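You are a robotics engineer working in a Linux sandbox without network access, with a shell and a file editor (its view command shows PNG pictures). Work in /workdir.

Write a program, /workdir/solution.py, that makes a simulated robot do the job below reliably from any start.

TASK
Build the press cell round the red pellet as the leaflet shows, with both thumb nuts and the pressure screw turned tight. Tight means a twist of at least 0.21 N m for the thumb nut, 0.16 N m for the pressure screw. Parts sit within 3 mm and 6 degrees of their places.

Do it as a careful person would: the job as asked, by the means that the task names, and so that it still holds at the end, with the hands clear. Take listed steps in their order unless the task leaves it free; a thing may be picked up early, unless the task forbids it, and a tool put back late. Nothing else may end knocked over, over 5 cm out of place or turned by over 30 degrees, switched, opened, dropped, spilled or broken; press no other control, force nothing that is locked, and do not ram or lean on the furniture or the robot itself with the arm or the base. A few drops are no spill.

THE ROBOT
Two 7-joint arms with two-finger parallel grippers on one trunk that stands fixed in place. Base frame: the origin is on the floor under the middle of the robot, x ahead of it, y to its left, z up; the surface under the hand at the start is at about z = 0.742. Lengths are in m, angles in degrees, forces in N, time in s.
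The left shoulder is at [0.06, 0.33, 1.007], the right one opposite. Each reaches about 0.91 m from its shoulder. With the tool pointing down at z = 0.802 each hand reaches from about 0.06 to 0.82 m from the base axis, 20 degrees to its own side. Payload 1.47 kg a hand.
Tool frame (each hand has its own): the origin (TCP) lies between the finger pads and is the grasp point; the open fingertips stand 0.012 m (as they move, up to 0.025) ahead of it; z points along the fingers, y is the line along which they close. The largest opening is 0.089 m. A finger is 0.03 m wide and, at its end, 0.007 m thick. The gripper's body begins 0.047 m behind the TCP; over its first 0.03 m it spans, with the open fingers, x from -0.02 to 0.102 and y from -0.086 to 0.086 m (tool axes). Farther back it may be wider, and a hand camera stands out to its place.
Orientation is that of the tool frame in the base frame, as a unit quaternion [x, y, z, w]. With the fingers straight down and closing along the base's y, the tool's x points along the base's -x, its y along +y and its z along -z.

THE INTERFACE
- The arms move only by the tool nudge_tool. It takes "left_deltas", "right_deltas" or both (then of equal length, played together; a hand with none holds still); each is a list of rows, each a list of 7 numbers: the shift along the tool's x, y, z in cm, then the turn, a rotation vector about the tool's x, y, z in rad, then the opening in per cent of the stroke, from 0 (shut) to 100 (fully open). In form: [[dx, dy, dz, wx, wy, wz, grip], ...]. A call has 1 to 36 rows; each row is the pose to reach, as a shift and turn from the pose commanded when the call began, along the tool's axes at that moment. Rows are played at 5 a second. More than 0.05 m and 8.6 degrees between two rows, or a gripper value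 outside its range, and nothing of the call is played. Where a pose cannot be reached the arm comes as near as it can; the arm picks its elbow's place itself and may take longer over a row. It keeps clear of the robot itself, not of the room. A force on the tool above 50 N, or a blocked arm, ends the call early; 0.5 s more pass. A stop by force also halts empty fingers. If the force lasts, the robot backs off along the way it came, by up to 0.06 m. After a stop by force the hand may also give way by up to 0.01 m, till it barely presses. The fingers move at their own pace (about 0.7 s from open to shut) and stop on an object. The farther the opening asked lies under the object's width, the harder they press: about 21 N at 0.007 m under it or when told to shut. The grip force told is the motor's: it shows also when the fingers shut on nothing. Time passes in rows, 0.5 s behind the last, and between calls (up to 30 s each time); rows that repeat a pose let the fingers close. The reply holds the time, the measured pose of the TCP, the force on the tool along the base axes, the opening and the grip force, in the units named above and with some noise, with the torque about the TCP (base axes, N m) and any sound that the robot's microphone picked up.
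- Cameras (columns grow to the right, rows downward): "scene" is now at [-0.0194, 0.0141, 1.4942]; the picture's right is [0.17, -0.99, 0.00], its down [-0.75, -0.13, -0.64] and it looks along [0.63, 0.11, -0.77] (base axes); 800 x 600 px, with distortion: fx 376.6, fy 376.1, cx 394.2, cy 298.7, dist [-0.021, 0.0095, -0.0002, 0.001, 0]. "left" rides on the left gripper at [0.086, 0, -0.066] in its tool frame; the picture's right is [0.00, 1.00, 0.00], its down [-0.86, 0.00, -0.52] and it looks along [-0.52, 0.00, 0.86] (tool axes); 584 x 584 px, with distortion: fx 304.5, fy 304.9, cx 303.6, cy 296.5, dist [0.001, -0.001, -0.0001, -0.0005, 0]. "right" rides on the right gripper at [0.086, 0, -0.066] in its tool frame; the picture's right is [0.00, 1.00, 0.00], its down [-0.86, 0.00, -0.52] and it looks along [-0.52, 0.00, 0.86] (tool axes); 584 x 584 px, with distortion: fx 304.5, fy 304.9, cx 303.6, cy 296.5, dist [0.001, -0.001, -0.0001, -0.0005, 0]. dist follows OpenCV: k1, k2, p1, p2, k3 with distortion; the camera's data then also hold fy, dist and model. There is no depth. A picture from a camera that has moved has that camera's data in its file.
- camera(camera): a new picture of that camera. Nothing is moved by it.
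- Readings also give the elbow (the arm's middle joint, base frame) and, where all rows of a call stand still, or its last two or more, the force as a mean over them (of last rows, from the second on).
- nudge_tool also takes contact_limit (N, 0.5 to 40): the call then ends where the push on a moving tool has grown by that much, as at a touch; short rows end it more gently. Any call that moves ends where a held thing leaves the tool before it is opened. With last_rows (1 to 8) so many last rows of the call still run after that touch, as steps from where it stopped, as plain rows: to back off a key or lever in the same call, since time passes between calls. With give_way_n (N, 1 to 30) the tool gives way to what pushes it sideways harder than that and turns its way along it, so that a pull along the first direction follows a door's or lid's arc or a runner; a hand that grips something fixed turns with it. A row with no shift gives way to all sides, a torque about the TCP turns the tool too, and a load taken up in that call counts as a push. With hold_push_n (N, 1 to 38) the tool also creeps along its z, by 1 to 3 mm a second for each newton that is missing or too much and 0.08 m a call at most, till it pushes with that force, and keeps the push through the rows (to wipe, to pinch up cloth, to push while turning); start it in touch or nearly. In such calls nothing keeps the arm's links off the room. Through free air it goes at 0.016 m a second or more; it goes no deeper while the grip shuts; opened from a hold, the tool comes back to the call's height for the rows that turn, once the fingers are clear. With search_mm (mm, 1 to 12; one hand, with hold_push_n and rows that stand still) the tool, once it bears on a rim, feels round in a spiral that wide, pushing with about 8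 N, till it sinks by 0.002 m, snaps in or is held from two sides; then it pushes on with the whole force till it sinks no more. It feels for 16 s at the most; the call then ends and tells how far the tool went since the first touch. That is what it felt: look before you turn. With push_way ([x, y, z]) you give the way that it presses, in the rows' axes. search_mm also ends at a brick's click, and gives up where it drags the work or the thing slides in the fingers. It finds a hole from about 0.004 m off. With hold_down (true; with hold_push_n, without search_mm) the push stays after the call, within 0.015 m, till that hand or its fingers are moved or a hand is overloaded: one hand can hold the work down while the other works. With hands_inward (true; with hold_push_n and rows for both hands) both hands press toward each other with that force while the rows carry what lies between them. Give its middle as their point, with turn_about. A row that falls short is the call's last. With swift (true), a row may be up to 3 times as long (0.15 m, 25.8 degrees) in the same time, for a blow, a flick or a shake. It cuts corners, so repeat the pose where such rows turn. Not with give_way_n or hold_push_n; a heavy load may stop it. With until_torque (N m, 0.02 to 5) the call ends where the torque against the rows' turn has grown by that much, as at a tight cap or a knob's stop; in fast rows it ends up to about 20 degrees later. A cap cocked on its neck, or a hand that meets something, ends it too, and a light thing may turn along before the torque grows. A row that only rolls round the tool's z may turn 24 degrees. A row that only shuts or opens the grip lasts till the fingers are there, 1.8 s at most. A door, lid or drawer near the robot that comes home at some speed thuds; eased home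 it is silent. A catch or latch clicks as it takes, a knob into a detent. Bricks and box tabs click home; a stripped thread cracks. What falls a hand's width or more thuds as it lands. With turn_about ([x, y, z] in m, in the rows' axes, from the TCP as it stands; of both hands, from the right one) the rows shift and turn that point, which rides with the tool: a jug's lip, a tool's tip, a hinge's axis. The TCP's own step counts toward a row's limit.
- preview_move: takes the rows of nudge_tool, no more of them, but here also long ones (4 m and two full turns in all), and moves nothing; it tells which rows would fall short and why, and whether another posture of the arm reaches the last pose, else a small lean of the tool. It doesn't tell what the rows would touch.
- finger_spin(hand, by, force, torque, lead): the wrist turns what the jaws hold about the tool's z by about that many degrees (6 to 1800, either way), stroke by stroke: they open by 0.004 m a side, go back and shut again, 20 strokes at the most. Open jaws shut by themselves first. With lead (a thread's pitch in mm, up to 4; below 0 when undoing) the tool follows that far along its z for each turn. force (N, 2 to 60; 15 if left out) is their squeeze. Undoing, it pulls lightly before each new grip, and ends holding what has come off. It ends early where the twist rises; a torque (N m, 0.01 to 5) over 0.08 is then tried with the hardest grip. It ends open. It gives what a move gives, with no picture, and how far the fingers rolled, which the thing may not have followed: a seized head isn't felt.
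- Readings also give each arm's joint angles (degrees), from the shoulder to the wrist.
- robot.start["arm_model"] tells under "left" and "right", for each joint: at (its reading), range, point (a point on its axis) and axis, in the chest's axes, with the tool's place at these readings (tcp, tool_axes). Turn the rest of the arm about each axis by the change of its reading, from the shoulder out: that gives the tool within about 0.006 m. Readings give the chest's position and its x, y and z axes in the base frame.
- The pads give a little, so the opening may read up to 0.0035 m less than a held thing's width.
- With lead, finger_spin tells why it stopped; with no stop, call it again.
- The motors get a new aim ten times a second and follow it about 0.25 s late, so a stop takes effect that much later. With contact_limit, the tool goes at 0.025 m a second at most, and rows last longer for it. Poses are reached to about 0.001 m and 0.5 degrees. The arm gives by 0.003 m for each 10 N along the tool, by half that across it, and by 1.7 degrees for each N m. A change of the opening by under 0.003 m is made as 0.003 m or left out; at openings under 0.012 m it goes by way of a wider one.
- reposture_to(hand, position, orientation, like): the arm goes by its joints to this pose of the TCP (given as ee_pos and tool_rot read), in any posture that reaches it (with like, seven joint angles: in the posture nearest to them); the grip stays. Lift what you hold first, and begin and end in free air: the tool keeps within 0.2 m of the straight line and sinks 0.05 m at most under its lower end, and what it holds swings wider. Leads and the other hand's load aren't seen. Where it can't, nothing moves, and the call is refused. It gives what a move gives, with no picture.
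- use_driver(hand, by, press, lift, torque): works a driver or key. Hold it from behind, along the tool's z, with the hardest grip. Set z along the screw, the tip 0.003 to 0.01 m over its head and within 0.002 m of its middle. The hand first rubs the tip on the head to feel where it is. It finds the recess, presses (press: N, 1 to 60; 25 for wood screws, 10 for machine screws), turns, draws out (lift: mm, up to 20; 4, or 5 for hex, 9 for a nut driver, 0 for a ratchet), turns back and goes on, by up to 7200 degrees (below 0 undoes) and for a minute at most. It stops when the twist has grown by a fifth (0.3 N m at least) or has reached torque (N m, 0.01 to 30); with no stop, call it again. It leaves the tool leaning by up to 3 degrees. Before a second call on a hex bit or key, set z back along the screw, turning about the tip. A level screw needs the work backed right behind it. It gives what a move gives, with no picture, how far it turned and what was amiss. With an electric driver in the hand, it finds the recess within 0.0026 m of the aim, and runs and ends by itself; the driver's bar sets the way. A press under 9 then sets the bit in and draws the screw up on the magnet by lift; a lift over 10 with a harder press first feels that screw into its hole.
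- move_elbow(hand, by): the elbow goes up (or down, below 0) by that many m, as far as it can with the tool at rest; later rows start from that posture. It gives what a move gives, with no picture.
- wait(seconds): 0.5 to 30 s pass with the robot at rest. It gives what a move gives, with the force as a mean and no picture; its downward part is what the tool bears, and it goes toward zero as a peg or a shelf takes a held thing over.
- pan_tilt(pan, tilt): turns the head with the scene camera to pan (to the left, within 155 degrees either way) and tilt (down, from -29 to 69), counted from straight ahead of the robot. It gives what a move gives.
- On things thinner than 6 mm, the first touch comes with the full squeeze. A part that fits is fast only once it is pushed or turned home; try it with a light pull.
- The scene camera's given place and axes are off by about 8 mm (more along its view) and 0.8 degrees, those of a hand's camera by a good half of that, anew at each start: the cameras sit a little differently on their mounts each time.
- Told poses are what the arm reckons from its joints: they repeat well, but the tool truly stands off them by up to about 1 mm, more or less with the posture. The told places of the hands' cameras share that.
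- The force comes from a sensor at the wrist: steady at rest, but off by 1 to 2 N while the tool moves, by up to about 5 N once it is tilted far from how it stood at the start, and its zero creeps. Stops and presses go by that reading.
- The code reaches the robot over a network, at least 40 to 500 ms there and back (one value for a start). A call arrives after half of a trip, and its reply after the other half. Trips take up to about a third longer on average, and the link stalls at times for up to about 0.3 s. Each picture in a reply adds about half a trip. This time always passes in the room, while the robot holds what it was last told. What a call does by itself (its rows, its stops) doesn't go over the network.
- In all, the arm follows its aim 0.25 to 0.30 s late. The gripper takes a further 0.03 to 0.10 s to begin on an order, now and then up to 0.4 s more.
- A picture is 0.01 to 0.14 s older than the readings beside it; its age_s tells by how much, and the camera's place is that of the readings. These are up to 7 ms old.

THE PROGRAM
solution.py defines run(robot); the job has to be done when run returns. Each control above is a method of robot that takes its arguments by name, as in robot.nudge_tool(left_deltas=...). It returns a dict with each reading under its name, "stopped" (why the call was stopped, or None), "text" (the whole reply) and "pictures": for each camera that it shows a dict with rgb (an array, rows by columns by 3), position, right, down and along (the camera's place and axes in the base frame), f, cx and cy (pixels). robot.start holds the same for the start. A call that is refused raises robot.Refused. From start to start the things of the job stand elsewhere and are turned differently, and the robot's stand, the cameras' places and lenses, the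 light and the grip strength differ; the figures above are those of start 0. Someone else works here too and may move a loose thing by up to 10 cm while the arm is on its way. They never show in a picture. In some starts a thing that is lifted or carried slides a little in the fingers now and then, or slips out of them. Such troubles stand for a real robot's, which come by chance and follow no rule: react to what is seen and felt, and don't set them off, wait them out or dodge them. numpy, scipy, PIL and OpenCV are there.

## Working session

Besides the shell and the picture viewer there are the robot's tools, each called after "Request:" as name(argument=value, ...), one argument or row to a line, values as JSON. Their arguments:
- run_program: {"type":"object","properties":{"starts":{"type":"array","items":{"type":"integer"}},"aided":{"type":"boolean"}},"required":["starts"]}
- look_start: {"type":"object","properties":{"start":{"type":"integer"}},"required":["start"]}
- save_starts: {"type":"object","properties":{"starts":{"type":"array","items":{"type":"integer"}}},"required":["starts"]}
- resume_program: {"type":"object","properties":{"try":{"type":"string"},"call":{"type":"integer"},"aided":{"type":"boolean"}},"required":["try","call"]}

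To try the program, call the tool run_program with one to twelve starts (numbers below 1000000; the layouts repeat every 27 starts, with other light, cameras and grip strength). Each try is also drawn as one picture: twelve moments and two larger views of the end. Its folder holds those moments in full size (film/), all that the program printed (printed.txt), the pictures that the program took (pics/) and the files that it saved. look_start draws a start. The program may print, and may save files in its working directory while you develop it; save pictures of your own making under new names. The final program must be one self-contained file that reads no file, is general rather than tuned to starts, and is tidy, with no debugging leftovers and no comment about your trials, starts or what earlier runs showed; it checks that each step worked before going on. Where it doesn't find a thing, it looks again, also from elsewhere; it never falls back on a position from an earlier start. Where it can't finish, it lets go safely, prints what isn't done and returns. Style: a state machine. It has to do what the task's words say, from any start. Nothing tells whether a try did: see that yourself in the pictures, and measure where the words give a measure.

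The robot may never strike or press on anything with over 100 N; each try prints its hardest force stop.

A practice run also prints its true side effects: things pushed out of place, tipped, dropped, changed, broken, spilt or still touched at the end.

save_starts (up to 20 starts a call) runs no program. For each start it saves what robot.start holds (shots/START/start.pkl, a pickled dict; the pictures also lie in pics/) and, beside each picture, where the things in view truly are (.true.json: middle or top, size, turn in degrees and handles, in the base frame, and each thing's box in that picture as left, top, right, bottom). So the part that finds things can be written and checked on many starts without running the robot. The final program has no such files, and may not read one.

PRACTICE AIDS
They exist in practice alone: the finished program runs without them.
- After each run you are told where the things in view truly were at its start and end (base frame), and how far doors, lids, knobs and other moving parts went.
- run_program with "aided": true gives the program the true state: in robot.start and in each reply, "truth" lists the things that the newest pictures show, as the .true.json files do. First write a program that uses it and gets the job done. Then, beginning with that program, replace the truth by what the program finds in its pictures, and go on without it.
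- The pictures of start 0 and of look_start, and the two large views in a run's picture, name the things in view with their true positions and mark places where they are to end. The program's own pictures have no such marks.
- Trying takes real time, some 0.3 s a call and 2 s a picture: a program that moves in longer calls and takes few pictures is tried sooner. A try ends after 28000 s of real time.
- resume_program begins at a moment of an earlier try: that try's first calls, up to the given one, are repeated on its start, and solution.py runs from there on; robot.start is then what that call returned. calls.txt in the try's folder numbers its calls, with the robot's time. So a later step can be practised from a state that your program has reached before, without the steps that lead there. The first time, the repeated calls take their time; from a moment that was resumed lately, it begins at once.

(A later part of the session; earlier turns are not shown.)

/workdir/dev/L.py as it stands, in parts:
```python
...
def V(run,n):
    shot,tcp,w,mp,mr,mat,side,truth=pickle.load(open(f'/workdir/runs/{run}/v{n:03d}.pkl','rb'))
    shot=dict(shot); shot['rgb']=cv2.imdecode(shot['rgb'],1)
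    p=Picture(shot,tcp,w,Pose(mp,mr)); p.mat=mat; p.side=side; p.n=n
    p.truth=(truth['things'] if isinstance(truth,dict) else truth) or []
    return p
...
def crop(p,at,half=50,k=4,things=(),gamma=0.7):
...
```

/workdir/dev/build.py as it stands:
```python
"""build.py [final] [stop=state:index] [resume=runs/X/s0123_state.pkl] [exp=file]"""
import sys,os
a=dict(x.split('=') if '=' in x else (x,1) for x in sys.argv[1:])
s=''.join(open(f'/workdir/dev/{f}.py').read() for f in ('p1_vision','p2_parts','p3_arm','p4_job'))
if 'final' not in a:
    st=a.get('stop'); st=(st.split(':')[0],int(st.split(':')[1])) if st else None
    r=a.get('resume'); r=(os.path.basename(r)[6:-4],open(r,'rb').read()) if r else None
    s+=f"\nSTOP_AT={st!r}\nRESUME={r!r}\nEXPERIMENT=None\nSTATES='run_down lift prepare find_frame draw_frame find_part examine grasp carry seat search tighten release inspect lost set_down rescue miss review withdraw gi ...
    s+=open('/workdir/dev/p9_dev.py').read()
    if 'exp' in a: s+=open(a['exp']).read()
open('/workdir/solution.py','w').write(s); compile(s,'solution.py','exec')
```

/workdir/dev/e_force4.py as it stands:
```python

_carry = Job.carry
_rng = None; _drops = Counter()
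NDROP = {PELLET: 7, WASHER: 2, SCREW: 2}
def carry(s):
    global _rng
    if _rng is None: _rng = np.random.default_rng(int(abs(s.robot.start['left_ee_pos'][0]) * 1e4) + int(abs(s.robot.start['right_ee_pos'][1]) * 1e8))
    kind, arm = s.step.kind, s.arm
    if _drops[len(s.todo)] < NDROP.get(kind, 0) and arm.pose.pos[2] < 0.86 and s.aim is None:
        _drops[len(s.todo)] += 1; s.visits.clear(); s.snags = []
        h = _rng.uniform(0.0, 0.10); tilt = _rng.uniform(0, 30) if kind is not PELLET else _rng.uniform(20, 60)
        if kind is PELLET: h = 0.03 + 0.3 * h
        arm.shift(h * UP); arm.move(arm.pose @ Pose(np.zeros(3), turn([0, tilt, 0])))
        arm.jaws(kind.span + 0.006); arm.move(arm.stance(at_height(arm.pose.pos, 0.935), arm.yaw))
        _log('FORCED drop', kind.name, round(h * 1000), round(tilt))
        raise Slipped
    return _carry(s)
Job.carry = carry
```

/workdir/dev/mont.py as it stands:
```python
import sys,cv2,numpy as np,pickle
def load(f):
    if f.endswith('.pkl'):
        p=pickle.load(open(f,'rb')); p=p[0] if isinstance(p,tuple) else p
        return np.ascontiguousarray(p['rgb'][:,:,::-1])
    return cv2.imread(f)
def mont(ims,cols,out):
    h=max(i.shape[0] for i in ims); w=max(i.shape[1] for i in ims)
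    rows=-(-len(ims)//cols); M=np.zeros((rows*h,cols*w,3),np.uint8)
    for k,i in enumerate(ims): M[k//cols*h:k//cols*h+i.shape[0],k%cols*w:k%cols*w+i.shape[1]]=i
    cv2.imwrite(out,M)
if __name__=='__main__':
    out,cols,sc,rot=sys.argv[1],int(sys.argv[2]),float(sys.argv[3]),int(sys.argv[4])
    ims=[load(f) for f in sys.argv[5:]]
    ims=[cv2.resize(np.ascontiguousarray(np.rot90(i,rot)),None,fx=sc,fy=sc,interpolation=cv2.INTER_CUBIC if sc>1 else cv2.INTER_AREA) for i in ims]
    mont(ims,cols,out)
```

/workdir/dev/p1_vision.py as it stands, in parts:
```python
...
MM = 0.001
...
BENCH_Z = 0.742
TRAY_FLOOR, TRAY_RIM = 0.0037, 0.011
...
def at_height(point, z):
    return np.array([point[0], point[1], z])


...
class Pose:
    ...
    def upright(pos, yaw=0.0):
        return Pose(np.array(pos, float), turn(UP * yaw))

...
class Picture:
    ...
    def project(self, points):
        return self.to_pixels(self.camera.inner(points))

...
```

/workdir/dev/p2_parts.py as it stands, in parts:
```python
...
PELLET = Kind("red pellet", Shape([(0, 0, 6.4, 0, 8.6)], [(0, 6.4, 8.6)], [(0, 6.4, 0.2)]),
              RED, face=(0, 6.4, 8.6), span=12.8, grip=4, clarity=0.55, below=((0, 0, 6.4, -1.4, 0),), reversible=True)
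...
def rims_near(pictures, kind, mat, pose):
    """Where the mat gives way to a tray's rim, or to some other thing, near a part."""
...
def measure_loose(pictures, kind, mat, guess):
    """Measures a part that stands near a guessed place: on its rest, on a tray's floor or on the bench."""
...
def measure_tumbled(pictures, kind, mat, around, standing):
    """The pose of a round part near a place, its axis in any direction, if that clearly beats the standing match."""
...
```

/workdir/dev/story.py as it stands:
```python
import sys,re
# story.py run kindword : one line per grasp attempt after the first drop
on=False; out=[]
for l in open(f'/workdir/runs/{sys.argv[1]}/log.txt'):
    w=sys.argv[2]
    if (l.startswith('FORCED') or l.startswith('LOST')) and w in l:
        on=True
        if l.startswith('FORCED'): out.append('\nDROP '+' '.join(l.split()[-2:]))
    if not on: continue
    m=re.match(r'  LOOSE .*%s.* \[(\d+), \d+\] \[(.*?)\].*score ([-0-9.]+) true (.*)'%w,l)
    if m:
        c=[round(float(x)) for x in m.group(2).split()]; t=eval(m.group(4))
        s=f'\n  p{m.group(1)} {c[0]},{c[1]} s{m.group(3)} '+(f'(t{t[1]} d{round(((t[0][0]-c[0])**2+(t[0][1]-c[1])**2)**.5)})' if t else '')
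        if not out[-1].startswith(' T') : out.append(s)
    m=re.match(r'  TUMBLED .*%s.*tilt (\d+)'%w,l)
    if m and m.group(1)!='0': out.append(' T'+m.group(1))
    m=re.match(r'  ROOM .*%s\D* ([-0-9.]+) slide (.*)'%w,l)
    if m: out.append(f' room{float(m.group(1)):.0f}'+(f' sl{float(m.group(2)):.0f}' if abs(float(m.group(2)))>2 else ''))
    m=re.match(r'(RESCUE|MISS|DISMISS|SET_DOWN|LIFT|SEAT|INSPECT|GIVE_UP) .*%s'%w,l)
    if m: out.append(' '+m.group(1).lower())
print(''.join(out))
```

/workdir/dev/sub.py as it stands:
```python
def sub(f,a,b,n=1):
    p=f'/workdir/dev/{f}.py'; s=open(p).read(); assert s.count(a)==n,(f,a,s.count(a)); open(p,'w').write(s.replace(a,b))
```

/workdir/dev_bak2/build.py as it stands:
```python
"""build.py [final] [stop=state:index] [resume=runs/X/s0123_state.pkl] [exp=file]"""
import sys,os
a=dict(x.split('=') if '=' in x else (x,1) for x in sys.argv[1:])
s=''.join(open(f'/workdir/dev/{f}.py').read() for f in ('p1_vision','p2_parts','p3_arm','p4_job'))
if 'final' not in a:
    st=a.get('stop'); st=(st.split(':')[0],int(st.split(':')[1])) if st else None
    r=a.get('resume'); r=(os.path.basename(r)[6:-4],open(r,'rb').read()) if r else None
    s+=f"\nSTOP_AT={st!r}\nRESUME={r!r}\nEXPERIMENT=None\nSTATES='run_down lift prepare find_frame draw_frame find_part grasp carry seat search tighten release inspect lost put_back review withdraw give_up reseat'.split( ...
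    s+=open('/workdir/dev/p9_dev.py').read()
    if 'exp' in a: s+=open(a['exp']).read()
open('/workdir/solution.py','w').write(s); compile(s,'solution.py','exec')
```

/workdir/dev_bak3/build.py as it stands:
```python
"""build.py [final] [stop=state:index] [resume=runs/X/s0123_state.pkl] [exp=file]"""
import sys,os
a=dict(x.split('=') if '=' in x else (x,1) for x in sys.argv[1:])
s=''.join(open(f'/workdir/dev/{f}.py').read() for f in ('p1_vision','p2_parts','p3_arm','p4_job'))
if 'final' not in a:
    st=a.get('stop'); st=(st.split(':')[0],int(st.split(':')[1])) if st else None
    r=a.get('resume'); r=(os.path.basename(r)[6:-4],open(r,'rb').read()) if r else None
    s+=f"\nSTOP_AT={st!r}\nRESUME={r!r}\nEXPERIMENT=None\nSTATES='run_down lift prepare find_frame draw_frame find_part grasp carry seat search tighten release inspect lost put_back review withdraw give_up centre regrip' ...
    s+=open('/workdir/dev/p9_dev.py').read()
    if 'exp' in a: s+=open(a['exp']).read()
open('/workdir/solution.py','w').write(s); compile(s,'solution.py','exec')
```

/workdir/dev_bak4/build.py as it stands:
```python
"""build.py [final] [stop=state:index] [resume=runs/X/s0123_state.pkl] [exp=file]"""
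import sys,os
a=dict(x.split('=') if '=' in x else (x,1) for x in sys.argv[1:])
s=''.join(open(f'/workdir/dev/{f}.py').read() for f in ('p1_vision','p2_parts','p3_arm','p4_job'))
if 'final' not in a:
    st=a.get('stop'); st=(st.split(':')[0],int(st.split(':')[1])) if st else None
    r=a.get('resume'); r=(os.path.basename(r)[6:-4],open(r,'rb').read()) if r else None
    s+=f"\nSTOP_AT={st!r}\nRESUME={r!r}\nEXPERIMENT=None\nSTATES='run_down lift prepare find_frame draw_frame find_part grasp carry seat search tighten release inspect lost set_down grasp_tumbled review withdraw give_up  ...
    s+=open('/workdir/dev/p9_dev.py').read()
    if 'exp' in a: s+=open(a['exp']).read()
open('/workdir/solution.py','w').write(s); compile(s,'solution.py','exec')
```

Request:
run_program(
  starts=[59,60,61,62],
  aided=true,
)

```text
start 59: the program ran to its end; ended at 1061 s after 546 calls; force stops 0; side effects: none; picture: runs/035_start59/film.png
truly, at the start (base frame, m): press cell frame middle [0.648, 0.108, 0.809], turned 66.0 degrees; white insulator middle [0.566, 0.349, 0.753], turned -91.0 degrees; steel anvil middle [0.629, 0.41, 0.759], turned -91.0 degrees; beige sleeve middle [0.565, 0.287, 0.763], turned -91.0 degrees; blue jacket middle [0.691, 0.409, 0.758], turned -91.0 degrees; red pellet middle [0.628, 0.348, 0.751], turned -91.0 degrees; brass plunger middle [0.689, 0.285, 0.761], turned -91.0 degrees; black insulator middle [0.567, 0.411, 0.753], turned -91.0 degrees; blue bridge middle [0.702, -0.131, 0.755], turned -91.0 degrees; thick washer middle [0.641, -0.067, 0.755], turned -91.0 degrees; thick washer middle [0.64, -0.129, 0.755], turned -91.0 degrees; thumb nut middle [0.583, -0.066, 0.753], turned 89.0 degrees; thumb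 nut middle [0.582, -0.128, 0.753], turned 89.0 degrees; pressure screw middle [0.638, -0.191, 0.771], turned 89.0 degrees; blue lab t-shirt middle [0.485, -0.671, 0.781], its own corners (two of the hem, then the upper outer ends) [[0.621, -0.715, 0.742], [0.485, -0.689, 0.741], [0.571, -0.594, 0.743], [0.555, -0.75, 0.741]], the middle of its top edge [0.345, -0.662, 0.749], 13% lying open; grey piston tray middle [0.628, 0.348, 0.75], turned -91.0 degrees
truly, at the end (base frame, m): press cell frame middle [0.489, 0.046, 0.809], turned 33.0 degrees; white insulator middle [0.488, 0.046, 0.761], turned -106.0 degrees; beige sleeve middle [0.489, 0.046, 0.792], turned -104.0 degrees; blue jacket middle [0.488, 0.046, 0.791], turned -103.0 degrees; red pellet middle [0.489, 0.046, 0.795], turned -87.0 degrees; brass plunger middle [0.693, 0.285, 0.761], turned -93.0 degrees; black insulator middle [0.571, 0.412, 0.753], turned -91.0 degrees; blue bridge middle [0.702, -0.131, 0.755], turned -91.0 degrees; thick washer middle [0.641, -0.067, 0.755], turned -91.0 degrees; thick washer middle [0.64, -0.129, 0.755], turned -91.0 degrees; thumb nut middle [0.583, -0.066, 0.753], turned 89.0 degrees; thumb nut middle [0.582, -0.128, 0.753], turned 89.0 degrees; pressure screw middle [0.638, -0.191, 0.771], turned 89.0 degrees; white clamp tray middle [0.642, -0.129, 0.753], turned -91.0 degrees; blue lab t-shirt middle [0.485, -0.671, 0.781], its own corners (two of the hem, then the upper outer ends) [[0.621, -0.715, 0.742], [0.485, -0.689, 0.741], [0.571, -0.594, 0.743], [0.555, -0.75, 0.741]], the middle of its top edge [0.345, -0.662, 0.749], 13% lying open; grey piston tray middle [0.632, 0.348, 0.75], turned -91.0 degrees

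start 60: the program ran to its end; ended at 1354 s after 688 calls; force stops 0; side effects: none; picture: runs/035_start60/film.png
truly, at the start (base frame, m): press cell frame middle [0.64, -0.038, 0.809], turned 72.0 degrees; white insulator middle [0.64, 0.201, 0.753], turned -92.0 degrees; steel anvil middle [0.704, 0.261, 0.759], turned -92.0 degrees; beige sleeve middle [0.638, 0.139, 0.763], turned -92.0 degrees; blue jacket middle [0.766, 0.259, 0.758], turned -92.0 degrees; red pellet middle [0.702, 0.199, 0.751], turned -92.0 degrees; brass plunger middle [0.762, 0.135, 0.761], turned -92.0 degrees; black insulator middle [0.642, 0.263, 0.753], turned -92.0 degrees; blue bridge middle [0.755, -0.266, 0.755], turned -84.0 degrees; thick washer middle [0.687, -0.211, 0.755], turned -84.0 degrees; thick washer middle [0.694, -0.272, 0.755], turned -84.0 degrees; thumb nut middle [0.629, -0.217, 0.753], turned 96.0 degrees; thumb nut middle [0.636, -0.279, 0.753], turned 96.0 degrees; pressure screw middle [0.7, -0.334, 0.771], turned 96.0 degrees; white clamp tray middle [0.696, -0.272, 0.753], turned -84.0 degrees; grey piston tray middle [0.702, 0.199, 0.75], turned -92.0 degrees
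truly, at the end (base frame, m): press cell frame middle [0.492, -0.022, 0.809], turned -16.0 degrees; white insulator middle [0.492, -0.022, 0.761], turned -151.0 degrees; beige sleeve middle [0.493, -0.022, 0.792], turned -137.0 degrees; blue jacket middle [0.493, -0.022, 0.791], turned -151.0 degrees; red pellet middle [0.62, 0.2, 0.752], turned -103.0 degrees; brass plunger middle [0.762, 0.134, 0.761], turned -92.0 degrees; black insulator middle [0.643, 0.263, 0.753], turned -92.0 degrees; blue bridge middle [0.755, -0.266, 0.755], turned -84.0 degrees; thick washer middle [0.687, -0.211, 0.755], turned -84.0 degrees; thick washer middle [0.694, -0.272, 0.755], turned -84.0 degrees; thumb nut middle [0.629, -0.217, 0.753], turned 96.0 degrees; thumb nut middle [0.636, -0.279, 0.753], turned 96.0 degrees; pressure screw middle [0.7, -0.334, 0.771], turned 96.0 degrees; towel middle [0.625, 0.532, 0.759], its own corners [[0.586, 0.46, 0.743], [0.549, 0.555, 0.743], [0.596, 0.678, 0.743], [0.759, 0.501, 0.743]], 34% lying open; white clamp tray middle [0.696, -0.272, 0.753], turned -84.0 degrees; grey piston tray middle [0.703, 0.199, 0.75], turned -92.0 degrees
Stopped: no progress in 'find_part'
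Not done: red pellet, brass plunger, black insulator, blue bridge, washer, washer, thumb nut, thumb nut, pressure screw

start 61: the program ran to its end; ended at 1396 s after 700 calls; force stops 0; side effects: none; picture: runs/035_start61/film.png
truly, at the start (base frame, m): press cell frame middle [0.632, 0.047, 0.809], turned -31.0 degrees; white insulator middle [0.583, 0.255, 0.753], turned -90.0 degrees; steel anvil middle [0.645, 0.317, 0.759], turned -90.0 degrees; beige sleeve middle [0.583, 0.193, 0.763], turned -90.0 degrees; blue jacket middle [0.707, 0.317, 0.758], turned -90.0 degrees; red pellet middle [0.645, 0.255, 0.751], turned -90.0 degrees; brass plunger middle [0.707, 0.193, 0.761], turned -90.0 degrees; black insulator middle [0.583, 0.317, 0.753], turned -90.0 degrees; blue bridge middle [0.704, -0.243, 0.755], turned -98.0 degrees; thick washer middle [0.651, -0.173, 0.755], turned -98.0 degrees; thick washer middle [0.642, -0.234, 0.755], turned -98.0 degrees; thumb nut middle [0.593, -0.165, 0.753], turned 82.0 degrees; thumb nut middle [0.585, -0.226, 0.753], turned 82.0 degrees; pressure screw middle [0.634, -0.296, 0.771], turned 82.0 degrees; grey piston tray middle [0.645, 0.255, 0.75], turned -90.0 degrees; white clamp tray middle [0.644, -0.234, 0.753], turned -98.0 degrees
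truly, at the end (base frame, m): press cell frame middle [0.492, 0.028, 0.809], turned 19.0 degrees; white insulator middle [0.493, 0.027, 0.761], turned -118.0 degrees; beige sleeve middle [0.492, 0.028, 0.792], turned -104.0 degrees; blue jacket middle [0.492, 0.028, 0.791], turned -119.0 degrees; red pellet middle [0.733, 0.297, 0.751], turned -146.0 degrees; brass plunger middle [0.707, 0.193, 0.761], turned -90.0 degrees; black insulator middle [0.584, 0.317, 0.753], turned -90.0 degrees; blue bridge middle [0.704, -0.243, 0.755], turned -98.0 degrees; thick washer middle [0.651, -0.173, 0.755], turned -98.0 degrees; thick washer middle [0.642, -0.234, 0.755], turned -98.0 degrees; thumb nut middle [0.593, -0.165, 0.753], turned 82.0 degrees; thumb nut middle [0.585, -0.226, 0.753], turned 82.0 degrees; pressure screw middle [0.634, -0.296, 0.771], turned 82.0 degrees; towel middle [0.575, 0.582, 0.759], its own corners [[0.536, 0.51, 0.743], [0.499, 0.605, 0.743], [0.546, 0.728, 0.743], [0.709, 0.551, 0.743]], 34% lying open; grey piston tray middle [0.646, 0.255, 0.75], turned -90.0 degrees; white clamp tray middle [0.644, -0.234, 0.753], turned -98.0 degrees
Stopped: no progress in 'find_part'
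Not done: red pellet, brass plunger, black insulator, blue bridge, washer, washer, thumb nut, thumb nut, pressure screw

start 62: the program ran to its end; ended at 1727 s after 876 calls; force stops 0; side effects: none; picture: runs/035_start62/film.png
truly, at the start (base frame, m): press cell frame middle [0.656, 0.091, 0.809], turned 72.0 degrees; white insulator middle [0.624, 0.317, 0.753], turned -92.0 degrees; steel anvil middle [0.688, 0.377, 0.759], turned -92.0 degrees; beige sleeve middle [0.622, 0.255, 0.763], turned -92.0 degrees; blue jacket middle [0.75, 0.375, 0.758], turned -92.0 degrees; red pellet middle [0.686, 0.315, 0.751], turned -92.0 degrees; brass plunger middle [0.746, 0.251, 0.761], turned -92.0 degrees; black insulator middle [0.626, 0.379, 0.753], turned -92.0 degrees; blue bridge middle [0.754, -0.163, 0.755], turned -91.0 degrees; thick washer middle [0.693, -0.101, 0.755], turned -91.0 degrees; thick washer middle [0.692, -0.163, 0.755], turned -91.0 degrees; thumb nut middle [0.635, -0.1, 0.753], turned 89.0 degrees; thumb nut middle [0.634, -0.162, 0.753], turned 89.0 degrees; pressure screw middle [0.691, -0.225, 0.771], turned 89.0 degrees; white clamp tray middle [0.694, -0.163, 0.753], turned -91.0 degrees; towel middle [0.625, 0.632, 0.759], its own corners [[0.586, 0.56, 0.743], [0.549, 0.655, 0.743], [0.596, 0.778, 0.743], [0.759, 0.601, 0.743]], 34% lying open
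truly, at the end (base frame, m): press cell frame middle [0.495, 0.04, 0.809], turned 26.0 degrees; white insulator middle [0.495, 0.041, 0.761], turned -111.0 degrees; beige sleeve middle [0.494, 0.041, 0.792], turned -107.0 degrees; blue jacket middle [0.495, 0.041, 0.791], turned -117.0 degrees; red pellet middle [0.598, 0.235, 0.751], turned -77.0 degrees; brass plunger middle [0.747, 0.251, 0.761], turned -92.0 degrees; black insulator middle [0.626, 0.379, 0.753], turned -92.0 degrees; blue bridge middle [0.754, -0.163, 0.755], turned -91.0 degrees; thick washer middle [0.693, -0.101, 0.755], turned -91.0 degrees; thick washer middle [0.692, -0.163, 0.755], turned -91.0 degrees; thumb nut middle [0.635, -0.1, 0.753], turned 89.0 degrees; thumb nut middle [0.634, -0.162, 0.753], turned 89.0 degrees; pressure screw middle [0.691, -0.225, 0.771], turned 89.0 degrees; towel middle [0.625, 0.632, 0.759], its own corners [[0.586, 0.56, 0.743], [0.549, 0.655, 0.743], [0.596, 0.778, 0.743], [0.759, 0.601, 0.743]], 34% lying open; grey piston tray middle [0.687, 0.315, 0.75], turned -92.0 degrees; blue lab t-shirt middle [0.536, -0.721, 0.781], its own corners (two of the hem, then the upper outer ends) [[0.672, -0.765, 0.742], [0.535, -0.739, 0.741], [0.622, -0.644, 0.743], [0.605, -0.8, 0.741]], the middle of its top edge [0.396, -0.712, 0.749], 13% lying open
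Stopped: no progress in 'find_part'
Not done: red pellet, brass plunger, black insulator, blue bridge, washer, washer, thumb nut, thumb nut, pressure screw
```

```bash
cd /workdir; for s in 59 60 61 62; do echo "== $s"; python3 dev/story.py 035_start$s pellet; done; cat /tmp/t28.out
```

```text
== 59

DROP 50 24
  p58 687,310 s0.40 (t0 d1) room1 lift
DROP 49 41
  p62 610,223 s0.83 (t180 d0) room0 lift
DROP 55 39
  p66 600,177 s0.80 (t0 d0) room30 lift
DROP 59 40
  p70 599,100 s0.58 (t90 d0) room25 miss
  p73 599,101 s0.61 (t90 d1) rescue room7 sl-8 miss
  p76 594,104 s0.58 (t90 d1) rescue room5 sl-8 set_down
  p79 629,410 s0.53 (t90 d1) T85 rescue room12 sl8 set_down
  p82 620,350 s0.83 (t0 d0) room30 lift
DROP 50 44
  p86 648,315 s0.52 (t90 d1) T86 rescue room24 miss
  p89 648,315 s0.56 (t90 d1) T88 rescue room18 set_down
  p92 623,410 s0.78 (t180 d1) room11 lift
DROP 49 38
  p96 686,401 s0.83 (t180 d0) room16 lift
DROP 33 25
  p100 689,357 s0.52 (t124 d0) T61 rescue room11 set_down
  p103 611,407 s0.47 (t90 d0) T92 rescue room3 miss
  p106 610,408 s0.49 (t90 d2) T91 rescue room-4 set_down
  p109 619,350 s0.82 (t0 d1) room30 lift seat inspect
== 60

DROP 41 25
  p57 680,122 s0.84 (t180 d1) room0 lift
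DROP 44 59
  p61 640,159 s0.48 (t90 d1) T94 rescue room11 sl8 set_down
  p64 679,262 s0.82 (t0 d0) rescue room4 sl8 set_down
  p67 640,202 s0.81 (t0 d0) room13 lift
DROP 39 42
  p71 674,139 s0.82 (t0 d0) room13 miss
  p74 730,178 s0.82 (t0 d1) room27 lift
DROP 37 59
  p78 728,181 s0.82 (t0 d1) room30 lift
DROP 32 30
  p82 707,230 s0.58 (t90 d1) T84 rescue room30 miss
  p85 707,229 s0.57 (t90 d0) T90 rescue room14 set_down
  p88 621,200 s0.42 (t90 d1) T90 rescue room-4 miss
  p91 620,200 s0.52 (t90 d0) T89 rescue room4 sl-8 miss dismiss
  p95 583,474 s-0.17  dismiss
  p101 596,505 s-0.24  dismiss
  p107 683,516 s-0.18  dismiss
  p113 619,535 s-0.24  dismiss
  p120 597,472 s-0.21  dismiss
  p131 629,529 s-0.05  dismiss
  p142 630,580 s-0.13  dismiss inspect
  p156 620,200 s0.49 (t90 d0) T90 rescue room-5 miss
  p159 621,200 s0.49 (t90 d1) T91 rescue room0 sl-8 miss
  p162 621,200 s0.43 (t90 d1) T91 rescue room0 sl-8 miss dismiss
  p166 584,472 s-0.24  dismiss
  p172 595,502 s-0.21  dismiss
  p178 683,516 s-0.15  dismiss
  p184 619,535 s-0.26  dismiss
  p191 597,471 s-0.22  dismiss give_up
== 61

DROP 58 50
  p55 641,230 s0.84 (t0 d0) room30 miss
  p58 578,203 s0.80 (t0 d1) room5 lift
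DROP 41 40
  p62 569,184 s0.81 (t0 d1) room2 lift
DROP 56 21
  p66 633,192 s0.49 (t90 d1) T89 rescue room6 miss
  p69 633,193 s0.44 (t90 d1) T86 rescue room-4 set_down
  p72 639,318 s0.81 (t180 d1) room13 lift
DROP 47 25
  p76 733,297 s0.78 (t180 d0) rescue room-4 miss
  p79 733,297 s0.81 (t180 d0) rescue room-4 miss
  p82 733,297 s0.78 (t180 d0) rescue room-29 miss dismiss
  p88 539,561 s-0.20 (t180 d328) dismiss
  p94 628,577 s-0.07 (t180 d299) dismiss
  p105 559,556 s-0.25 (t180 d312) dismiss
  p116 577,581 s0.01 (t180 d324) dismiss
  p127 640,568 s-0.29 (t180 d287) dismiss inspect
  p141 733,297 s0.79 (t180 d0) rescue room-32 miss
  p144 734,298 s0.78 (t180 d1) rescue room-72 miss
  p147 733,298 s0.81 (t180 d1) rescue room-83 miss dismiss
  p153 538,563 s-0.13 (t180 d330) dismiss
  p159 628,575 s-0.03 (t180 d297) dismiss
  p170 558,553 s-0.24 (t180 d310) dismiss
  p181 576,580 s0.02 (t180 d324) dismiss
  p192 642,568 s-0.36 (t180 d286) dismiss inspect
  p206 733,297 s0.77 (t180 d0) rescue room-90 miss
  p209 733,298 s0.79 (t180 d1) rescue room-129 miss give_up
== 62

DROP 38 45
  p55 659,235 s0.80 (t180 d1) rescue room7 sl-8 set_down
  p58 625,316 s0.84 (t180 d1) room14 lift
DROP 46 23
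  p62 619,232 s0.79 (t0 d0) rescue room2 sl-8 set_down
  p65 625,317 s0.82 (t0 d0) room11 lift
DROP 36 38
  p69 607,237 s0.80 (t0 d0) rescue room-4 miss
  p72 607,237 s0.79 (t0 d0) rescue room-4 miss
  p75 608,237 s0.81 (t0 d1) rescue room-29 miss dismiss
  p81 582,571 s-0.16 (t0 d335) dismiss
  p87 698,609 s-0.29 (t0 d383) dismiss
  p93 641,593 s-0.22 (t0 d358) dismiss
  p104 615,611 s-0.02 (t0 d374) dismiss
  p115 596,562 s-0.30 (t0 d325) dismiss inspect
  p129 607,237 s0.81 (t0 d0) rescue room-29 miss
  p132 608,237 s0.83 (t0 d1) rescue room-79 miss
  p135 608,237 s0.82 (t0 d1) rescue room-79 set_down
  p138 626,317 s0.83 (t0 d1) room10 lift
DROP 48 33
  p142 598,235 s0.78 (t0 d1) rescue room-4 miss
  p145 598,236 s0.76 (t0 d0) rescue room-4 miss
  p148 598,236 s0.79 (t0 d1) rescue room-29 miss dismiss
  p154 582,569 s-0.17 (t0 d334) dismiss
  p160 640,592 s-0.19 (t0 d359) dismiss
  p166 697,608 s-0.27 (t0 d386) dismiss
  p177 616,611 s-0.06 (t0 d376) dismiss
  p188 595,563 s-0.29 (t0 d328) dismiss inspect
  p202 598,235 s0.79 (t0 d0) rescue room-29 miss
  p205 598,235 s0.79 (t0 d0) rescue room-79 miss
  p208 598,235 s0.78 (t0 d0) rescue room-79 miss dismiss
  p214 579,572 s-0.19 (t0 d338) dismiss
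  p220 640,593 s-0.32 (t0 d360) dismiss
  p226 698,609 s-0.21 (t0 d387) dismiss
  p237 615,612 s-0.03 (t0 d377) dismiss
  p248 596,564 s-0.27 (t0 d329) dismiss inspect
  p262 598,235 s0.78 (t0 d0) rescue room-104 miss
  p265 598,235 s0.77 (t0 d0) rescue room-104 miss give_up
203 cases 192 ok 863 s
030_start38  sleeve 84 true 14 found 149 ev 125 up 0.10
024_start27 plunger 104 true -1 found 148 ev 142 up -0.24
027_start32 plunger 82 true -1 found 177 ev 139 up -0.27
027_start32 plunger 85 true -1 found 143 ev 128 up 0.40
027_start32 plunger 89 true -1 found 141 ev 128 up 0.41
023_start3 e screw 60 true 42 found 38 ev 77 up -0.01
025_start28 e screw 318 true 70 found 52 ev 109 up -0.25
023_start11 umb nut 84 true 32 found 1 ev 256 up 0.15
024_start26 washer 118 true 20 found 0 ev 0 up 0.74
023_start3 washer 67 true 27 found 0 ev 0 up 0.55
026_start30 washer 109 true 31 found 0 ev 0 up 0.76
```

```bash
cd /workdir; show(){ awk -v a="pic $2 " 'index($0,a){f=1} f&&n++<'$3'' runs/$1/log.txt | grep -v "FIT other" | cut -c1-210; echo; }; show 035_start59 87 16;  show 035_start60 83 16; show 035_start61 56 16; show 035_start60 72 14
```

```text
    pic 87 (c376)
  LOOSE red pellet [86, 87] [647.8 314.8 745.7] yaw0.0 score 0.52 true ([649.0, 314.0, 752.0], 90)

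    pic 83 (c366)
  LOOSE red pellet [82, 83] [706.8 229.6 745.7] yaw0.0 score 0.58 true ([707.0, 229.0, 752.0], 90)

    pic 56 (c203)
  LOOSE red pellet [55, 56] [641.3 230.3 745.7] yaw0.0 score 0.84 true ([641.0, 230.0, 751.0], 0)

    pic 72 (c302)
  LOOSE red pellet [71, 72] [673.7 139.  745.7] yaw0.0 score 0.82 true ([674.0, 139.0, 751.0], 0)
```

```bash
cd /workdir/dev; cat > t38.py <<'E'
from L import *
ims=[]
for run,n,c in (('035_start61',77,(733,297)),('035_start62',70,(607,237)),('035_start62',143,(598,235)),('035_start60',89,(621,200)),('035_start59',74,(599,101)),('035_start59',104,(611,407)),('035_start61',67,(633,192)),('035_start62',56,(659,235))):
    ps=[V(run,n-1),V(run,n)]; mat=ps[0].mat; kind=PELLET; c=np.array([c[0]/1e3,c[1]/1e3,BENCH_Z+kind.rest])
    up=measure_loose(ps,kind,mat,Pose.upright(c)); m=measure_tumbled(ps,kind,mat,c,up) or up.pose
    R=rims_near(ps,kind,mat,m)
    p=ps[1]; im=crop(p,c,95,2,[(kind.solid,m)])[::-1,::-1].copy(); u=np.round(p.project(c))
    for r in R: cv2.circle(im,tuple(np.round((p.project(at_height(r,BENCH_Z+TRAY_RIM))-u+95)*2).astype(int).tolist()),1,(255,0,0),-1)
    ims.append(im)
cv2.imwrite('/tmp/a.png',np.vstack([np.hstack(ims[:4]),np.hstack(ims[4:])]))
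E
python3 t38.py
```

```text
(no output)
```

View /tmp/a.png

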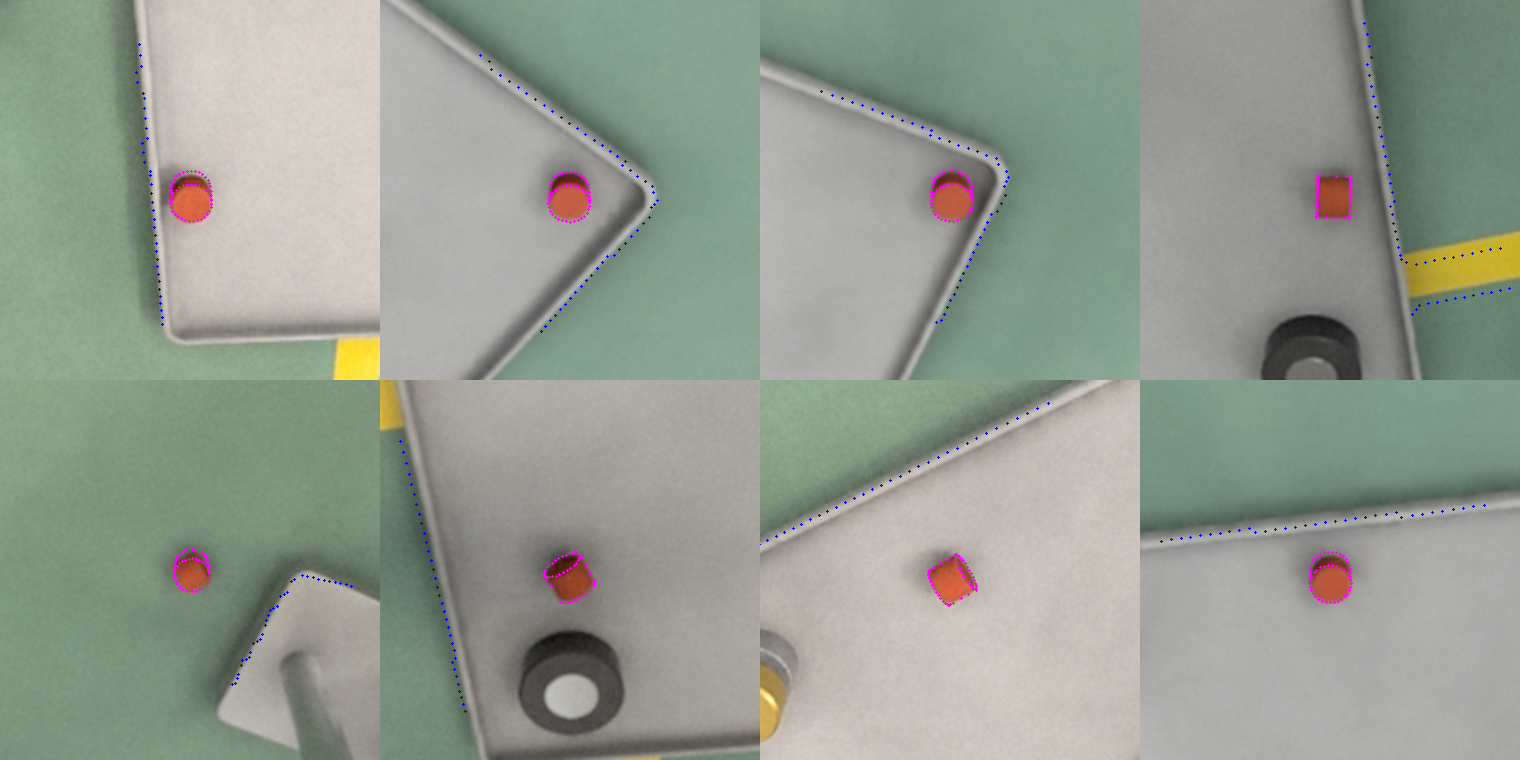

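```bash
cd /workdir; show(){ grep -v "FIT other" runs/$1/log.txt | awk -v a="pic $2 " 'index($0,a){f=1} f&&n++<'$3'' | cut -c1-170 | tail -n +3; echo; }; show 035_start59 87 15;  show 035_start60 83 15; show 035_start61 56 13; show 035_start60 72 13; show 035_start61 77 14; show 035_start62 70 13
```

```text
  TUMBLED red pellet [86, 87] [647.7 315.  750.6] tilt 86 toward 143 score 73 true ([649.0, 314.0, 752.0], 90)
RESCUE red pellet c376 t691
    c377 t704 l 32  [647.2 315.5 860.8] yaw-36.5 [ 0.2 -0.1] F [0.2, -0.7, 0.1] Mz 0.02 w 89.0 0.0 j [30, 33, -34, 96, 21, 58, 132] 
  ROOM red pellet 24.5 slide 0.0
    c378 t707 l 5 {'contact_limit': 10} [641.1 319.3 788. ] yaw-36.6 [-14.3 -19.6] F [-0.1, -0.8, 0.4] Mz 0.06 w 24.3 0.2 j  
    c379 t708 l 1  [641.2 319.6 788.1] yaw-36.6 [-14.3 -19. ] F [0.0, -0.8, 0.3] Mz 0.06 w 25.0 0.1 j  
    c380 t711 l 14 {'contact_limit': 3.0} [641.6 320.1 775.1] yaw-36.6 [-14.3 -19. ] F [-0.4, -0.8, 0.9] Mz 0.06 w 24.3 0.1 j [14, 31, -15, 115, 57, 25, 95] stopped in ro
    c381 t712 l 3  [640.6 320.  775.1] yaw-36.6 [-14.2 -19.1] F [-0.4, -0.6, 0.9] Mz 0.06 w 25.0 0.0 j  
MISS red pellet c381 t712
    c382 t713 l 2  [640.4 319.5 810.2] yaw-36.6 [-14.3 -19. ] F [0.0, -0.7, 0.3] Mz 0.05 w 25.0 0.1 j  
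    c383 t715 l 5  [640.9 320.3 859.7] yaw-36.4 [-0.1 -0.1] F [-0.1, -0.6, 0.0] Mz 0.0 w 25.0 0.0 j  
FIND_PART red pellet c383 t715
    c384 t723 l 36  [641.  319.3 921.9] yaw104.1 [ 0.3 -0.1] F [-0.1, -0.3, -0.1] Mz 0.01 w 88.3 0.1 j [-1, 24, 3, 94, -2, 63, -74] 

  TUMBLED red pellet [82, 83] [706.5 229.7 751. ] tilt 84 toward 132 score 79 true ([707.0, 229.0, 752.0], 90)
RESCUE red pellet c366 t688
    c367 t701 l 35  [706.3 229.8 860.5] yaw-47.9 [ 0.1 -0.2] F [-0.3, -0.4, 0.1] Mz -0.01 w 88.4 0.0 j [36, 51, -44, 72, 35, 70, 124] 
  ROOM red pellet 30.0 slide -0.0
    c368 t705 l 5 {'contact_limit': 10} [700.9 235.5 788.8] yaw-48.4 [-17.9 -15.7] F [-0.4, -0.4, 0.4] Mz 0.04 w 24.4 0.1 j  
    c369 t706 l 1  [700.7 236.  788.6] yaw-47.7 [-17.8 -16. ] F [-0.2, -0.2, 0.4] Mz 0.01 w 24.4 0.1 j  
    c370 t709 l 14 {'contact_limit': 3.0} [701.1 236.4 775.6] yaw-47.7 [-17.7 -15.9] F [-0.2, -0.5, 1.0] Mz 0.02 w 24.4 0.1 j [31, 45, -31, 97, 63, 40, 94] stopped in row
    c371 t710 l 3  [701.1 236.5 775.6] yaw-47.7 [-17.8 -16. ] F [-0.2, -0.5, 0.7] Mz 0.02 w 24.4 0.0 j  
MISS red pellet c371 t710
    c372 t711 l 2  [700.  235.9 809.9] yaw-47.7 [-17.7 -15.9] F [0.1, 0.0, -0.1] Mz 0.0 w 24.4 0.0 j  
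    c373 t713 l 5  [700.  236.5 860. ] yaw-47.6 [ 0.2 -0.3] F [-0.3, -0.2, 0.2] Mz 0.0 w 24.4 0.0 j  
FIND_PART red pellet c373 t713
    c374 t721 l 36  [701.5 235.3 922.5] yaw96.1 [-0.2 -0.2] F [-0.3, -0.5, 0.0] Mz 0.0 w 88.8 0.0 j [13, 38, -8, 70, 5, 72, -78] 

  TUMBLED red pellet [55, 56] [641.3 230.3 745.7] tilt 0 toward 0 score 0 true ([641.0, 230.0, 751.0], 0)
GRASP red pellet c203 t359
  ROOM red pellet 30.0 slide 0.0
    c204 t367 l 3 {'contact_limit': 10} [640.8 229.8 786.9] yaw80.0 [-0.1 -0.1] F [-0.4, -0.4, -0.1] Mz 0.0 w 24.5 0.0 j  
    c205 t368 l 1  [642.1 230.7 787.4] yaw80.6 [ 0.3 -0. ] F [-0.7, 0.0, 0.0] Mz 0.01 w 24.5 0.0 j  
    c206 t369 l 2  [640.8 231.  787.2] yaw80.0 [-0.2 -0.1] F [-0.3, 0.0, 0.4] Mz 0.0 w 24.5 0.1 j  
    c207 t370 l 2  [641.9 229.6 787.3] yaw80.6 [0.2 0.6] F [0.0, 0.1, 0.5] Mz 0.01 w 24.5 0.1 j  
    c208 t372 l 8 {'contact_limit': 3.0} [641.7 229.7 774.4] yaw80.6 [0.2 0.6] F [-0.2, 0.0, 0.1] Mz 0.01 w 24.5 0.0 j  
    c209 t374 l 1  [641.6 230.  774.7] yaw80.1 [-0.2  0. ] F [-0.3, 0.1, 0.4] Mz 0.01 w 24.5 0.1 j  
    c210 t375 l 3  [641.6 230.2 774.8] yaw80.1 [-0.2  0. ] F [-0.2, 0.1, 0.3] Mz 0.01 w 0.0 23.0 j  
    c211 t377 l 3  [641.6 230.2 774.7] yaw80.1 [-0.2  0. ] F [-0.2, 0.1, 0.5] Mz 0.01 w 24.8 0.0 j  

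  TUMBLED red pellet [71, 72] [673.7 139.  745.7] tilt 0 toward 0 score 0 true ([674.0, 139.0, 751.0], 0)
GRASP red pellet c302 t554
  ROOM red pellet 12.9 slide 0.0
    c303 t562 l 3 {'contact_limit': 10} [674.4 139.2 787.1] yaw72.6 [ 0.3 -0.2] F [-0.3, -0.4, -0.1] Mz 0.01 w 24.8 0.0 j  
    c304 t563 l 1  [673.4 139.1 786.9] yaw72.6 [-0.2  0.3] F [-0.3, -0.5, 0.1] Mz 0.0 w 24.8 0.2 j  
    c305 t564 l 2  [673.3 139.2 786.8] yaw72.6 [-0.2 -0.1] F [-0.4, -0.4, 0.1] Mz 0.0 w 24.8 0.0 j  
    c306 t566 l 8 {'contact_limit': 3.0} [673.4 139.3 774.8] yaw72.6 [-0.2 -0.1] F [-0.4, -0.3, 0.2] Mz 0.01 w 24.8 0.1 j  
    c307 t567 l 1  [673.5 139.1 774.9] yaw73.2 [ 0.3 -0.2] F [-0.3, -0.5, 0.0] Mz 0.01 w 24.8 0.1 j  
    c308 t568 l 2  [673.7 138.8 774.9] yaw72.4 [-0.4 -0.2] F [-0.3, -0.6, 0.3] Mz 0.01 w 24.8 0.1 j  
    c309 t570 l 3  [673.7 138.8 775. ] yaw72.4 [-0.4 -0.2] F [-0.4, -0.6, 0.3] Mz 0.01 w 0.0 22.8 j  
    c310 t572 l 3  [673.7 138.8 774.9] yaw72.4 [-0.4 -0.2] F [-0.3, -0.5, 0.2] Mz 0.01 w 24.8 0.0 j  

  TUMBLED red pellet [76, 77] [732.7 297.3 745.7] tilt 0 toward 0 score 0 true ([733.0, 297.0, 751.0], 180)
GRASP red pellet c324 t626
RESCUE red pellet c324 t626
    c325 t634 l 11  [732.9 297.4 860.3] yaw24.7 [0.2 0.2] F [-0.2, 0.1, 0.5] Mz 0.0 w 88.4 0.2 j [4, 48, -2, 65, 1, 68, -153] 
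  ROOM red pellet -4.0 slide 0.0
    c326 t638 l 3 {'contact_limit': 10} [732.4 297.2 790. ] yaw24.8 [0.3 0.2] F [-0.1, 0.1, 0.3] Mz 0.01 w 24.5 0.0 j  
    c327 t639 l 1  [732.5 297.4 790.1] yaw25.3 [-0.2 -0.1] F [-0.2, 0.1, 0.1] Mz 0.0 w 24.5 0.1 j  
    c328 t642 l 14 {'contact_limit': 3.0} [733.1 297.5 778.8] yaw25.3 [-0.2 -0.1] F [-0.1, 0.0, 0.8] Mz 0.01 w 24.5 0.1 j [3, 53, -1, 69, 1, 58, -153] stopped in row 11 (
    c329 t643 l 3  [733.1 297.4 778.9] yaw25.3 [-0.2 -0.1] F [0.1, 0.1, 0.5] Mz 0.0 w 24.5 0.0 j  
MISS red pellet c329 t643
    c330 t644 l 2  [732.6 297.3 813.5] yaw25.3 [-0.2 -0.1] F [-0.3, 0.0, 0.4] Mz 0.0 w 24.5 0.0 j  
    c331 t645 l 2  [732.7 297.2 859.5] yaw25.3 [-0.1  0.1] F [-0.2, -0.2, 0.0] Mz 0.01 w 24.5 0.0 j  

  TUMBLED red pellet [69, 70] [607.3 237.3 745.7] tilt 0 toward 0 score 0 true ([607.0, 237.0, 751.0], 0)
GRASP red pellet c297 t572
RESCUE red pellet c297 t572
    c298 t582 l 19  [606.9 238.1 860.3] yaw19.9 [-0.2 -0.2] F [-0.3, 0.0, -0.3] Mz 0.01 w 88.8 0.1 j [22, 23, -15, 106, 8, 52, -156] 
  ROOM red pellet -4.0 slide 0.0
    c299 t586 l 3 {'contact_limit': 10} [607.7 236.8 789.5] yaw20.4 [0.2 0. ] F [-0.3, -0.2, -0.2] Mz 0.02 w 24.4 0.1 j  
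    c300 t586 l 1  [607.4 236.7 790.8] yaw19.9 [-0.3 -0.1] F [-0.5, -0.3, -0.2] Mz 0.01 w 24.4 0.1 j  
    c301 t588 l 2  [607.  237.8 789.9] yaw19.9 [-0.3 -0.1] F [-0.1, -0.1, -0.4] Mz 0.02 w 24.4 0.0 j  
    c302 t590 l 14 {'contact_limit': 3.0} [607.7 237.8 778.2] yaw19.9 [-0.3 -0.1] F [-0.4, -0.2, 0.0] Mz 0.02 w 24.4 0.0 j [22, 32, -13, 108, 11, 42, -158] stopped in row
    c303 t592 l 3  [607.6 237.8 778.2] yaw19.9 [-0.3 -0.1] F [-0.3, -0.3, -0.1] Mz 0.02 w 24.4 0.0 j  
MISS red pellet c303 t592
```

```bash
cd /workdir; python3 - <<'E'
import sys; sys.path.insert(0,'dev')
from sub import sub
sub('p4_job','(12 if tilt > 150 else 8) * MM','12 * MM')
sub('p4_job','MOST_VISITS = 20','MOST_VISITS = 30')
E
grep -n "RESCUE" runs/035_start61/log.txt | head -4; ls runs/035_start61/s0324* runs/035_start62/s0297*; python3 dev/build.py stop=find_part:5 exp=dev/e_force4.py
```

```text
795:RESCUE red pellet c262 t481
908:RESCUE red pellet c276 t516
1159:RESCUE red pellet c324 t626
1272:RESCUE red pellet c337 t653
runs/035_start61/s0324_grasp.pkl
runs/035_start61/s0324_rescue.pkl
runs/035_start62/s0297_grasp.pkl
runs/035_start62/s0297_rescue.pkl
```

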